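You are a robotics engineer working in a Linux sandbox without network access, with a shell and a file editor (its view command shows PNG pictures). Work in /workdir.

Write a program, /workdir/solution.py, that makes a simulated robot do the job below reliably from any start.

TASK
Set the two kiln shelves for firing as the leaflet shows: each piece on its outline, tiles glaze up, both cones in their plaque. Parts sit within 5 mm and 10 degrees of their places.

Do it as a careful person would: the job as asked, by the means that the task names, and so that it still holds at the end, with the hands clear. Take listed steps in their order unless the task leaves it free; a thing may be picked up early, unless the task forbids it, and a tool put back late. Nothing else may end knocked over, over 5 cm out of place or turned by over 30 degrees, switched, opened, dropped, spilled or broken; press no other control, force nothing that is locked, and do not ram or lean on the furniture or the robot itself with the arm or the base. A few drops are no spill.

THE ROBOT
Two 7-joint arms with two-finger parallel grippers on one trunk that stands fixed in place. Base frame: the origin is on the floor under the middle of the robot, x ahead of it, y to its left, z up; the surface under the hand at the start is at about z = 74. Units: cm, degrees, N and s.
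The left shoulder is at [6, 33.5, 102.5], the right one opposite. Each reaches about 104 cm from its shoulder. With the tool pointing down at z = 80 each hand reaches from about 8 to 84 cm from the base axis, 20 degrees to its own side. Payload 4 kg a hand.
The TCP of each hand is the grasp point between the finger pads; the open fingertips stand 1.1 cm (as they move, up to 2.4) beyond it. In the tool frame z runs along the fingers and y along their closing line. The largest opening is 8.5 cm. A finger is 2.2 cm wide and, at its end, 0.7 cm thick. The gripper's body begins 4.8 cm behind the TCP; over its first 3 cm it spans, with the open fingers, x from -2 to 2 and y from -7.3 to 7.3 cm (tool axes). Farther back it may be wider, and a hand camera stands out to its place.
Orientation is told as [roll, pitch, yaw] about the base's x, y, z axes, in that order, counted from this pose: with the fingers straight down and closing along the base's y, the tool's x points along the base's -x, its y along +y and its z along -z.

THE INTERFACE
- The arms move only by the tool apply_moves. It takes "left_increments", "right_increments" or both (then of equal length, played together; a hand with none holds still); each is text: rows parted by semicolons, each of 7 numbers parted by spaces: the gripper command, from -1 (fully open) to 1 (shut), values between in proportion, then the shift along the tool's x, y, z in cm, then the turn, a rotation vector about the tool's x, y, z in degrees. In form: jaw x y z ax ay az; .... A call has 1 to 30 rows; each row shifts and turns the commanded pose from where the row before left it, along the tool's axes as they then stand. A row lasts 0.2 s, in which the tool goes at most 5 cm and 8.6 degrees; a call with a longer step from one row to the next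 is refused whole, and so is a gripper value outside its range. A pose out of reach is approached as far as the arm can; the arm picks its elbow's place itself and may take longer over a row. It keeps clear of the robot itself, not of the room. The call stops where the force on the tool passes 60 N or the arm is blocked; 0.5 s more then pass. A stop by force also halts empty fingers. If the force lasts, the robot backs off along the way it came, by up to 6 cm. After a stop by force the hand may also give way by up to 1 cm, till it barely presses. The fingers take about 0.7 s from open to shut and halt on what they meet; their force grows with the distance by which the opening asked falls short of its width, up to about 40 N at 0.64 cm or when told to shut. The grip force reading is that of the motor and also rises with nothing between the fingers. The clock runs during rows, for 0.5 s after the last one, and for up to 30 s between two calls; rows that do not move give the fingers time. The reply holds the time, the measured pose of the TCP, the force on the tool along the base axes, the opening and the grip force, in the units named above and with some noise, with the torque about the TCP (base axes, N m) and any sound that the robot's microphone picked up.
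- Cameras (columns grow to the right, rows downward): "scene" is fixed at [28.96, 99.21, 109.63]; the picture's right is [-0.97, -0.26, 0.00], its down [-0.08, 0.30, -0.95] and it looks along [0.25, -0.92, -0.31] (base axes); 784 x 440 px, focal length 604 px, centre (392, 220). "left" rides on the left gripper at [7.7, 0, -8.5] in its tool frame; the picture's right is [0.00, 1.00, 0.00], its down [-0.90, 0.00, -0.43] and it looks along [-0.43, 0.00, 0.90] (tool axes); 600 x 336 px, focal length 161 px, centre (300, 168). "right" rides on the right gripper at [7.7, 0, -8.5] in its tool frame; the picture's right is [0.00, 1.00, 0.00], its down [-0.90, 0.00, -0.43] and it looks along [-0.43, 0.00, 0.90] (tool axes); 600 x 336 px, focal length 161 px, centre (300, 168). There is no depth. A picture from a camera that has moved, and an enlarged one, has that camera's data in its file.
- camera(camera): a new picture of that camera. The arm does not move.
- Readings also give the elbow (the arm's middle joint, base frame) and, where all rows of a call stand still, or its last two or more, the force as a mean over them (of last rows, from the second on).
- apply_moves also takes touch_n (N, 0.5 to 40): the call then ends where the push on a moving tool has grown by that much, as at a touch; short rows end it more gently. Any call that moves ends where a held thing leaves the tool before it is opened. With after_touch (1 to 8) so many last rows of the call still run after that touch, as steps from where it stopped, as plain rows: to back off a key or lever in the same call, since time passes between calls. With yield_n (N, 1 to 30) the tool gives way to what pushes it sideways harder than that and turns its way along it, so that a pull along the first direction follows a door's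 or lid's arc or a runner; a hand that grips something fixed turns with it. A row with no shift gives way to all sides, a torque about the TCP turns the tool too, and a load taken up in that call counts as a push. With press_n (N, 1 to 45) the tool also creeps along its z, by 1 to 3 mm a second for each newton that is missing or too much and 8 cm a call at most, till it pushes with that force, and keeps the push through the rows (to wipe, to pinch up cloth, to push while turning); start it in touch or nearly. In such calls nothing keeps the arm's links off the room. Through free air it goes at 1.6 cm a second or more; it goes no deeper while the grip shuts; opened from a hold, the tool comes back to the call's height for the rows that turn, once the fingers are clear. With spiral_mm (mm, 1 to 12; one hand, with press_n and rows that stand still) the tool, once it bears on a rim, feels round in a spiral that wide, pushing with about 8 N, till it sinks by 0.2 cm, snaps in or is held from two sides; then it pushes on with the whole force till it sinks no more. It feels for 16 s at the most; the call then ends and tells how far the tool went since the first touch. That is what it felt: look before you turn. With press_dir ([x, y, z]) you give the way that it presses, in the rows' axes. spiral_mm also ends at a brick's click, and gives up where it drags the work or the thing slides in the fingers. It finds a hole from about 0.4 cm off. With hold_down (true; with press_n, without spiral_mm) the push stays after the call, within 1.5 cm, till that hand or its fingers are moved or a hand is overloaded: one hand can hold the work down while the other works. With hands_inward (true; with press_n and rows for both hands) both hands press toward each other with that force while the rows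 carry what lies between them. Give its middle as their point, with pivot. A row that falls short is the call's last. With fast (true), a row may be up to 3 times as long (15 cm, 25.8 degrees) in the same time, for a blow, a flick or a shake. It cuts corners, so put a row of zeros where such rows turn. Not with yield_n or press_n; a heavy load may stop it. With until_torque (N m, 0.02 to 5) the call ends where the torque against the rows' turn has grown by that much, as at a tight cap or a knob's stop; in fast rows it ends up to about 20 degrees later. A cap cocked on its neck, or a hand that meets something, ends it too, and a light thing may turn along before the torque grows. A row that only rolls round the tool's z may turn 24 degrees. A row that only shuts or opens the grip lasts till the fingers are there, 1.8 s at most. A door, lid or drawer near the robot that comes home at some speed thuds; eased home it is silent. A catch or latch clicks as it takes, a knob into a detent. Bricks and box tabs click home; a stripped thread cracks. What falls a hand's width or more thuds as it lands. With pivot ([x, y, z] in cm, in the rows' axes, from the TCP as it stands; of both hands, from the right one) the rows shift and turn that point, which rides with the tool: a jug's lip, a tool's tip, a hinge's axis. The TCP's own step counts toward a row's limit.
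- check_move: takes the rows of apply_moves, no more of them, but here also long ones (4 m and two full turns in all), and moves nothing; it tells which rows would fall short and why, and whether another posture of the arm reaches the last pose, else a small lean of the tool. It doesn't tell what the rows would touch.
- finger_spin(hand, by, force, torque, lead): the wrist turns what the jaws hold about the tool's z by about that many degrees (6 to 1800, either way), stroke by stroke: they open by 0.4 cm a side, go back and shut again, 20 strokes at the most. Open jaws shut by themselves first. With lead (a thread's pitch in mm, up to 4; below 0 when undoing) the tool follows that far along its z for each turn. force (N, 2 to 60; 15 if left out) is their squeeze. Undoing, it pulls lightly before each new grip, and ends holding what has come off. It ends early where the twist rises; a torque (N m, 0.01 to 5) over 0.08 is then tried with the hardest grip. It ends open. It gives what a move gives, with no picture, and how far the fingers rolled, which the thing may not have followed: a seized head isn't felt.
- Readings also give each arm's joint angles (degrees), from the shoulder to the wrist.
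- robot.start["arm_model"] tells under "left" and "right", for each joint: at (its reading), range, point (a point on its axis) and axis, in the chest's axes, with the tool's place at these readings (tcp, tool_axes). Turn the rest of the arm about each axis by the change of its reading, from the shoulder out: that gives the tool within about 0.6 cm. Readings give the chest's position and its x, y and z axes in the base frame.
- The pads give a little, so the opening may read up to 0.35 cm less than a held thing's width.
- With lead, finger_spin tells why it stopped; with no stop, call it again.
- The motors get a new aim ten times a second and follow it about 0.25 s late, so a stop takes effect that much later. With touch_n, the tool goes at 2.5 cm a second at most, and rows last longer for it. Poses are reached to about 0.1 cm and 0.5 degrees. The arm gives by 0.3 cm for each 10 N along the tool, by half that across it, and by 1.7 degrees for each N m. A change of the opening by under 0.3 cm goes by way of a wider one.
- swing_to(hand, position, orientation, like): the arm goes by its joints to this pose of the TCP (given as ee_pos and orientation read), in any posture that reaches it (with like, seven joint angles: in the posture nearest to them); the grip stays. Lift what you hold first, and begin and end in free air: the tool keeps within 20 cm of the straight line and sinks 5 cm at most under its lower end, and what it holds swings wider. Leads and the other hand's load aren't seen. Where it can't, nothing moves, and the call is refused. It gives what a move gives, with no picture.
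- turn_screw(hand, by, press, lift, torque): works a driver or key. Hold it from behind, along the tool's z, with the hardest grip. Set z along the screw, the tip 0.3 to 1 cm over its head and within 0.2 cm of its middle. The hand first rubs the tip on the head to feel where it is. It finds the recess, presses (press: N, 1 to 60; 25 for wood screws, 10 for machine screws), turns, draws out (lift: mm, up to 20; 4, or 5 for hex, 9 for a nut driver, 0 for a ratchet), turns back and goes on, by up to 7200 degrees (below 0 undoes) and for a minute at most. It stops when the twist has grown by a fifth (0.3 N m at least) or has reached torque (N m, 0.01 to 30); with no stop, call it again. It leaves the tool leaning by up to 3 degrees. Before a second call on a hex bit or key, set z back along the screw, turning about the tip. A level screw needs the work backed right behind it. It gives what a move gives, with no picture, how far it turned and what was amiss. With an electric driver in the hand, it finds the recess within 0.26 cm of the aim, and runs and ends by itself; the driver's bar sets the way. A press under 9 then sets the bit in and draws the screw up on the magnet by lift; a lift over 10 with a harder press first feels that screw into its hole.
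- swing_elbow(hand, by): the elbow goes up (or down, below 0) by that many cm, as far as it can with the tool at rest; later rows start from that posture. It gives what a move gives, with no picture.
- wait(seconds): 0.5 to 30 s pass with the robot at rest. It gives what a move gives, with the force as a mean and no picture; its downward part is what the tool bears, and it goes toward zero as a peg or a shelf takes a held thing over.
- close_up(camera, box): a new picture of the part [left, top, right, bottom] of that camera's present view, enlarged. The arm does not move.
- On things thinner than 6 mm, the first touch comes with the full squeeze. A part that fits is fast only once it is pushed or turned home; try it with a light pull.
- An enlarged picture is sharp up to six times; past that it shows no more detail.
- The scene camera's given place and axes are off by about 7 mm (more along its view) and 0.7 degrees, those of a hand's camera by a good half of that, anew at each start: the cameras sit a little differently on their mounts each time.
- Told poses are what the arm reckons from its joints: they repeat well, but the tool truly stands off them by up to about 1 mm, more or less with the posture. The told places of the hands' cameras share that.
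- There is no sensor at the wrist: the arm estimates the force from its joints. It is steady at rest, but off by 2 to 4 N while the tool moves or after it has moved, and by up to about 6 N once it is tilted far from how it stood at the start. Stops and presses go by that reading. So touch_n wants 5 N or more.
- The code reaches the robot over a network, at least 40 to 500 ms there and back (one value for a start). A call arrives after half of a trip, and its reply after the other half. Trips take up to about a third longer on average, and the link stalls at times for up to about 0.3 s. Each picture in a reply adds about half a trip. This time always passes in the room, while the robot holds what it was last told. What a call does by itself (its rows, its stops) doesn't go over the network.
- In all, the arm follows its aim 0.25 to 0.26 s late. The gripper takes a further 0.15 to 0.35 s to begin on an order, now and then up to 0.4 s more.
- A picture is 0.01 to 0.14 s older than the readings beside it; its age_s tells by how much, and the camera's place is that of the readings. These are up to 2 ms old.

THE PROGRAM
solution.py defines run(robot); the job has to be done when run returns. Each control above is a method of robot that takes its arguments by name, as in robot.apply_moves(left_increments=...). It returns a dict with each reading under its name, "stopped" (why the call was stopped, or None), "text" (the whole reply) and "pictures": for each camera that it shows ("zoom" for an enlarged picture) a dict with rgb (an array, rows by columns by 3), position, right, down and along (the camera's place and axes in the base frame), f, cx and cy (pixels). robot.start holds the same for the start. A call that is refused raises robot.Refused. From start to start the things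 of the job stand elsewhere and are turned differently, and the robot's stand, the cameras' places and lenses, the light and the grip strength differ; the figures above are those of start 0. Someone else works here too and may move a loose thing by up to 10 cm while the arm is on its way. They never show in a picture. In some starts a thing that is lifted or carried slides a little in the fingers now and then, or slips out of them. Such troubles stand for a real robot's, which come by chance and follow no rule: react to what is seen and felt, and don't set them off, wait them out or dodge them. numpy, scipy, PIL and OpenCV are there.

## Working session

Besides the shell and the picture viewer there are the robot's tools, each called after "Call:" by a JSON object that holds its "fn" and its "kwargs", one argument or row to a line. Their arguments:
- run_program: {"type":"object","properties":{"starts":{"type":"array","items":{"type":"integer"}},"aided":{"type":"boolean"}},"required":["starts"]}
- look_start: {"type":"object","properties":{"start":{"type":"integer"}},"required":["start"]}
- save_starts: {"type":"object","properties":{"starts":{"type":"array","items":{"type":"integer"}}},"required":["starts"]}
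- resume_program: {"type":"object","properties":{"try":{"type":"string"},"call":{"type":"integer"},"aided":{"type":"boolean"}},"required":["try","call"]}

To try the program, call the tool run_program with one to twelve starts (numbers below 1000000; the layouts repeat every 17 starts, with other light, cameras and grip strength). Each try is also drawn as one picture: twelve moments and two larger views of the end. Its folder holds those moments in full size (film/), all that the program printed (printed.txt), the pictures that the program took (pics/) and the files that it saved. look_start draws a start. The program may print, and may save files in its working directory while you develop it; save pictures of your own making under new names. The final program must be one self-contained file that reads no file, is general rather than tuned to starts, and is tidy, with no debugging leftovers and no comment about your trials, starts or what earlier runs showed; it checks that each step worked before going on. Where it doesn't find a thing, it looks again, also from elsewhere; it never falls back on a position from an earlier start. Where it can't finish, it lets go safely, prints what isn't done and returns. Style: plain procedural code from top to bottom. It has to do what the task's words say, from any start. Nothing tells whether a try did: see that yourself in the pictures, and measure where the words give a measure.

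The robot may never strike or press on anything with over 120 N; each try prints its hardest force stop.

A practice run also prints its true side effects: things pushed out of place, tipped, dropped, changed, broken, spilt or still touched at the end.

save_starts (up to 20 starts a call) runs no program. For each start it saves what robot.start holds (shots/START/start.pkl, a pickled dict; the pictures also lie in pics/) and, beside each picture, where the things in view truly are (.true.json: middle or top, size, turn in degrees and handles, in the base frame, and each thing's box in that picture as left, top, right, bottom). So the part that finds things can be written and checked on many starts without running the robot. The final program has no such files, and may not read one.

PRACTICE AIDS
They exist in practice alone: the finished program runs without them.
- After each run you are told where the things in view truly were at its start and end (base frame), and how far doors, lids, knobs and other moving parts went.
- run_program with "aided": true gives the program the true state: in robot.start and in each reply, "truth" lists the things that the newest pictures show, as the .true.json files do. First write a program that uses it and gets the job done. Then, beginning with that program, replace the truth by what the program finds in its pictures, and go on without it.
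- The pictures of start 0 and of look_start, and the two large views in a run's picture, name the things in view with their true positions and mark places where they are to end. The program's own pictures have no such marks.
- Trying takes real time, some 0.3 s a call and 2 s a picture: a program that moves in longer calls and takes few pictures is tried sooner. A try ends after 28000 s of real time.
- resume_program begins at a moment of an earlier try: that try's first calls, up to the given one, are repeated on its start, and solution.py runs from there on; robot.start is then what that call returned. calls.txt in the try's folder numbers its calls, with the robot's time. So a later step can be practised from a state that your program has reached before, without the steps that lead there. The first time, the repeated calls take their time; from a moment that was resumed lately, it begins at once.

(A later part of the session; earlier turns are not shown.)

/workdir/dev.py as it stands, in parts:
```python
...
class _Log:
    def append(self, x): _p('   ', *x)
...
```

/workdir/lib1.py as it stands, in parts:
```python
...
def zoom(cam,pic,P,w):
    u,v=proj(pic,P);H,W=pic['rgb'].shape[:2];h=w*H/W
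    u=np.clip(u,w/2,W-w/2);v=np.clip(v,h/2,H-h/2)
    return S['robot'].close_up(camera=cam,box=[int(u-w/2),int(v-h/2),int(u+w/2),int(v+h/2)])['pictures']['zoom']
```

```bash
cd /workdir && cat > r056.txt <<'E'
99: B 57.3 -16.6 75.1 -91; U 57.2 -16.6 82.0 -91; h 57.4 -10.8 76.7 29; h 50.4 -22.2 76.7 89; h 63.8 -22.5 76.7 89; h 57.1 -22.3 76.7 -31; h 64.1 -10.9 76.7 -32; h 50.7 -10.6 76.7 -151; h 54.0 -16.4 76.7 -31; p 51.6 -28.3 78.7 -1; p 51.9 -4.6 78.7 -2; p 62.7 -28.6 78.7 -1; o 61.0 -8.3 83.3 -91; l 61.4 -24.9 83.3 -91; c 59.9 -16.7 86.4 89; o 53.7 -24.8 83.3 89
100: B 58.3 -25.0 75.1 -90; U 58.3 -25.0 82.0 -90; h 51.7 -19.3 76.7 -90; h 51.7 -30.8 76.7 90; h 65.1 -19.2 76.7 -30; h 65.0 -30.8 76.7 30; p 52.7 -36.8 78.7 -90; p 63.9 -36.7 78.7 -90; o 62.0 -16.8 83.3 90; l 54.0 -16.7 83.3 90; c 55.5 -25.1 86.4 -91; o 54.6 -33.2 83.3 89; l 62.3 -33.4 83.3 90; c 61.0 -25.1 86.4 -90; q 58.2 -25.0 83.4 -90
101: B 46.7 -21.0 75.1 131; U 46.9 -21.1 82.0 -49; h 44.3 -23.2 76.7 -49; h 37.9 -21.0 76.7 -49; h 45.4 -29.7 76.7 11; h 48.0 -12.3 76.7 10; h 55.6 -21.0 76.7 71; p 58.8 -26.3 78.7 -49; p 50.2 -33.6 78.7 -49; p 34.8 -15.7 78.7 131; o 49.6 -29.8 83.3 -49; l 38.1 -17.5 83.3 131; c 48.9 -19.2 86.4 -50; o 44.1 -12.4 83.3 -49; l 55.6 -24.8 83.3 -50; c 44.7 -22.8 86.4 -49
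102: B 58.0 -14.5 75.1 -89; U 58.0 -14.5 82.0 -89; h 51.4 -20.4 76.7 151; h 64.7 -8.7 76.7 -89; h 58.1 -20.2 76.7 -89; h 51.2 -8.7 76.7 151; h 64.8 -20.3 76.7 91; p 52.6 -26.4 78.7 -180; p 63.7 -26.4 78.7 -179; o 54.5 -22.8 83.3 -89; l 62.4 -22.7 83.3 -89; c 60.8 -14.4 86.4 -90; o 61.5 -6.2 83.3 -89; l 53.7 -6.2 83.3 91; c 55.2 -14.5 86.4 -90; q 58.0 -14.5 83.4 91
103: B 53.7 -11.0 75.1 54; U 53.9 -11.1 82.0 -127; h 51.0 -9.0 76.7 -7; h 56.5 -13.0 76.7 -127; h 44.9 -11.8 76.7 -7; h 51.8 -2.4 76.7 -127; h 55.8 -19.9 76.7 -126; h 62.6 -10.3 76.7 53; p 42.3 -17.3 78.7 -37; p 51.3 -24.0 78.7 143; p 56.1 1.8 78.7 53; o 61.7 -6.7 83.3 53; l 52.3 -20.2 83.3 -127; c 56.2 -12.6 86.4 52; o 46.1 -15.4 83.3 52; l 55.5 -1.9 83.3 -127
E
python3 chk.py r056.txt; md5sum solution.py final_054.py; cat runs/054_start*/printed.txt runs/056_start*/printed.txt | sort | uniq -c | grep -E "slipped|closed|Both|Not done"
python3 - <<'E'
import glob,re,numpy as np
from PIL import Image,ImageDraw
num=lambda q:int(re.findall(r'\d+',q.split('/')[-1])[0])
ims=[]
for s in range(99,104):
    z=sorted(glob.glob(f'runs/056_start{s}/pics/*zoom.png'),key=num)
    for f in z[-4:]:
        im=Image.open(f).convert('RGB').resize((400,224));ImageDraw.Draw(im).text((5,5),f'{s}/{num(f)}',fill=(255,0,0));ims.append(np.array(im))
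Image.fromarray(np.vstack([np.hstack(ims[i:i+4]) for i in range(0,20,4)])).save('my/end056.png')
E
```

```text
99 U=0.10 h=0.15 p=0.14 o=0.24 l=0.16 c=0.11 | angle 1.0 | vs bottom 0.21 | cones [89.0]
100 U=0.00 h=0.12 p=0.07 o=0.13 l=0.23 c=0.14 q=0.10 | angle 1.0 | vs bottom 0.23 | cones [-91.0, -90.0]
101 U=0.22 h=0.12 p=0.18 o=0.12 l=0.23 c=0.16 | angle 1.0 | vs bottom 0.43 | cones [-50.0, -49.0]
102 U=0.00 h=0.16 p=0.25 o=0.07 l=0.10 c=0.05 q=0.00 | angle 1.0 | vs bottom 0.25 | cones [-90.0, -90.0]
103 U=0.22 h=0.30 p=0.19 o=0.16 l=0.08 c=0.20 | angle 1.0 | vs bottom 0.37 | cones [52.0]
af6e41825d890fa7ffcdbe715464ecc9  solution.py
af6e41825d890fa7ffcdbe715464ecc9  final_054.py
     17 Both shelves are set.
      4 The hexagon slipped out of the fingers; looking for it.
      2 The hexagon was not where the fingers closed; looking again.
      2 The liner slipped out of the fingers; looking for it.
      2 The oblong slipped out of the fingers; looking for it.
      1 The prop was not where the fingers closed; looking again.
```

View /workdir/my/end056.png

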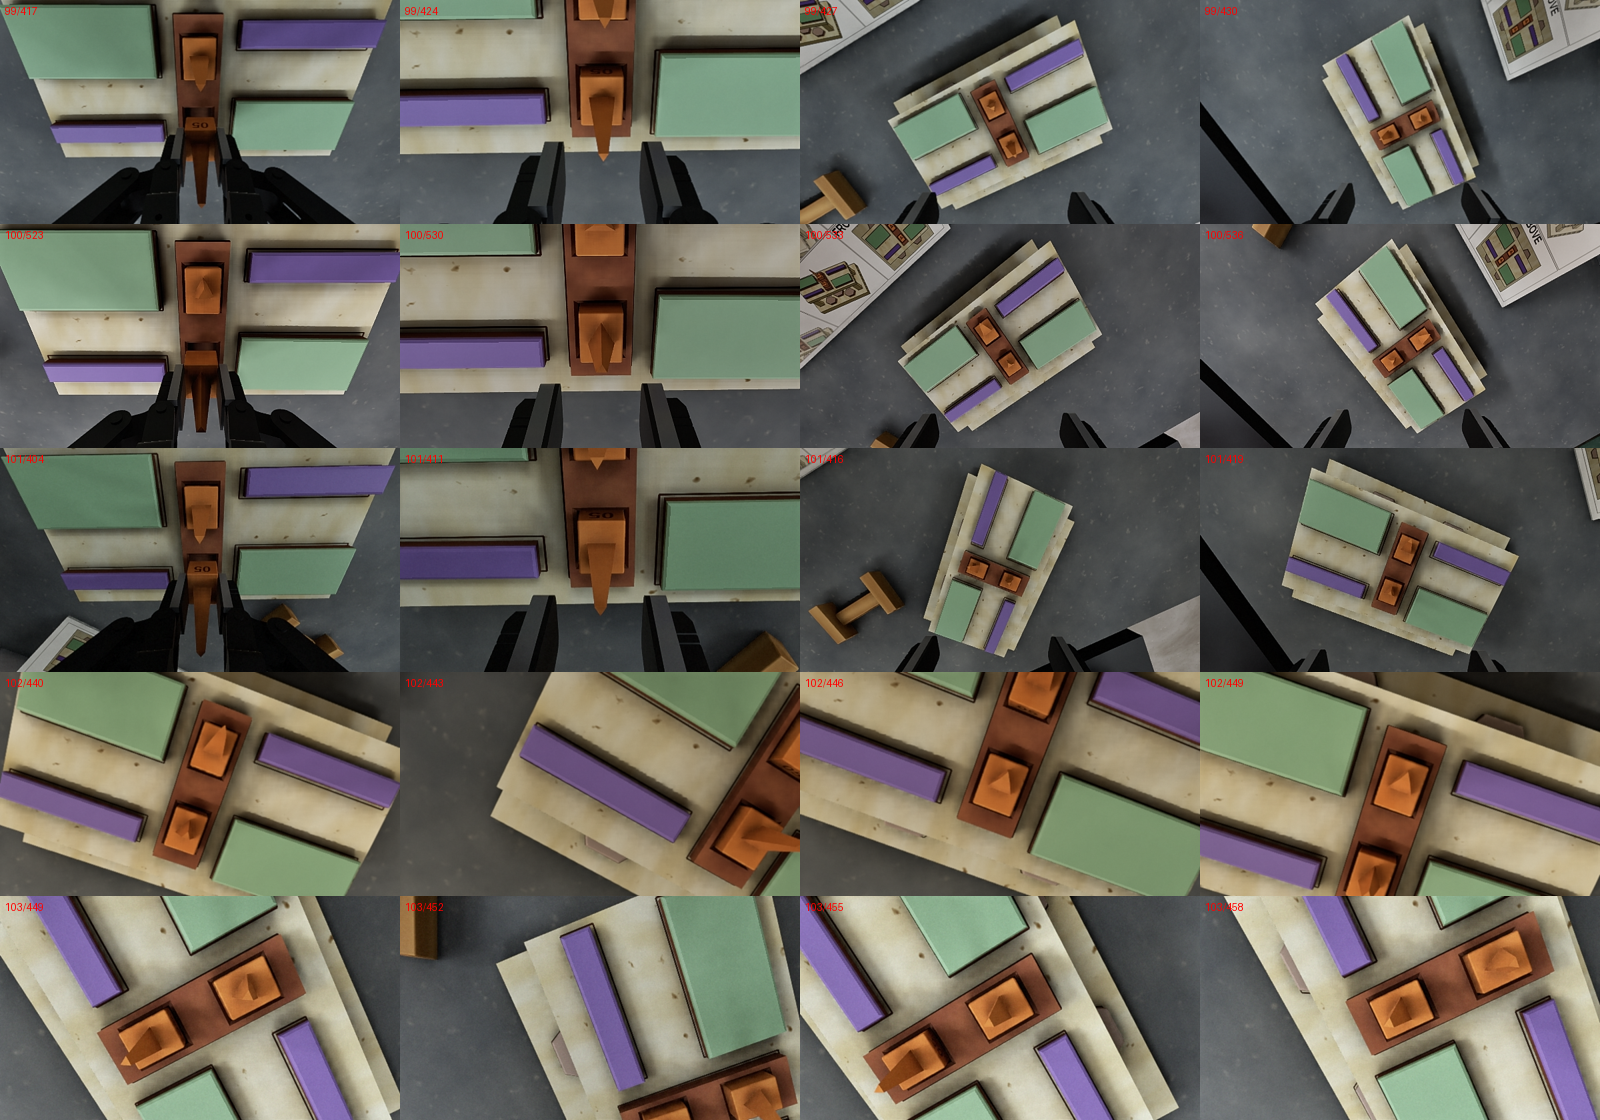

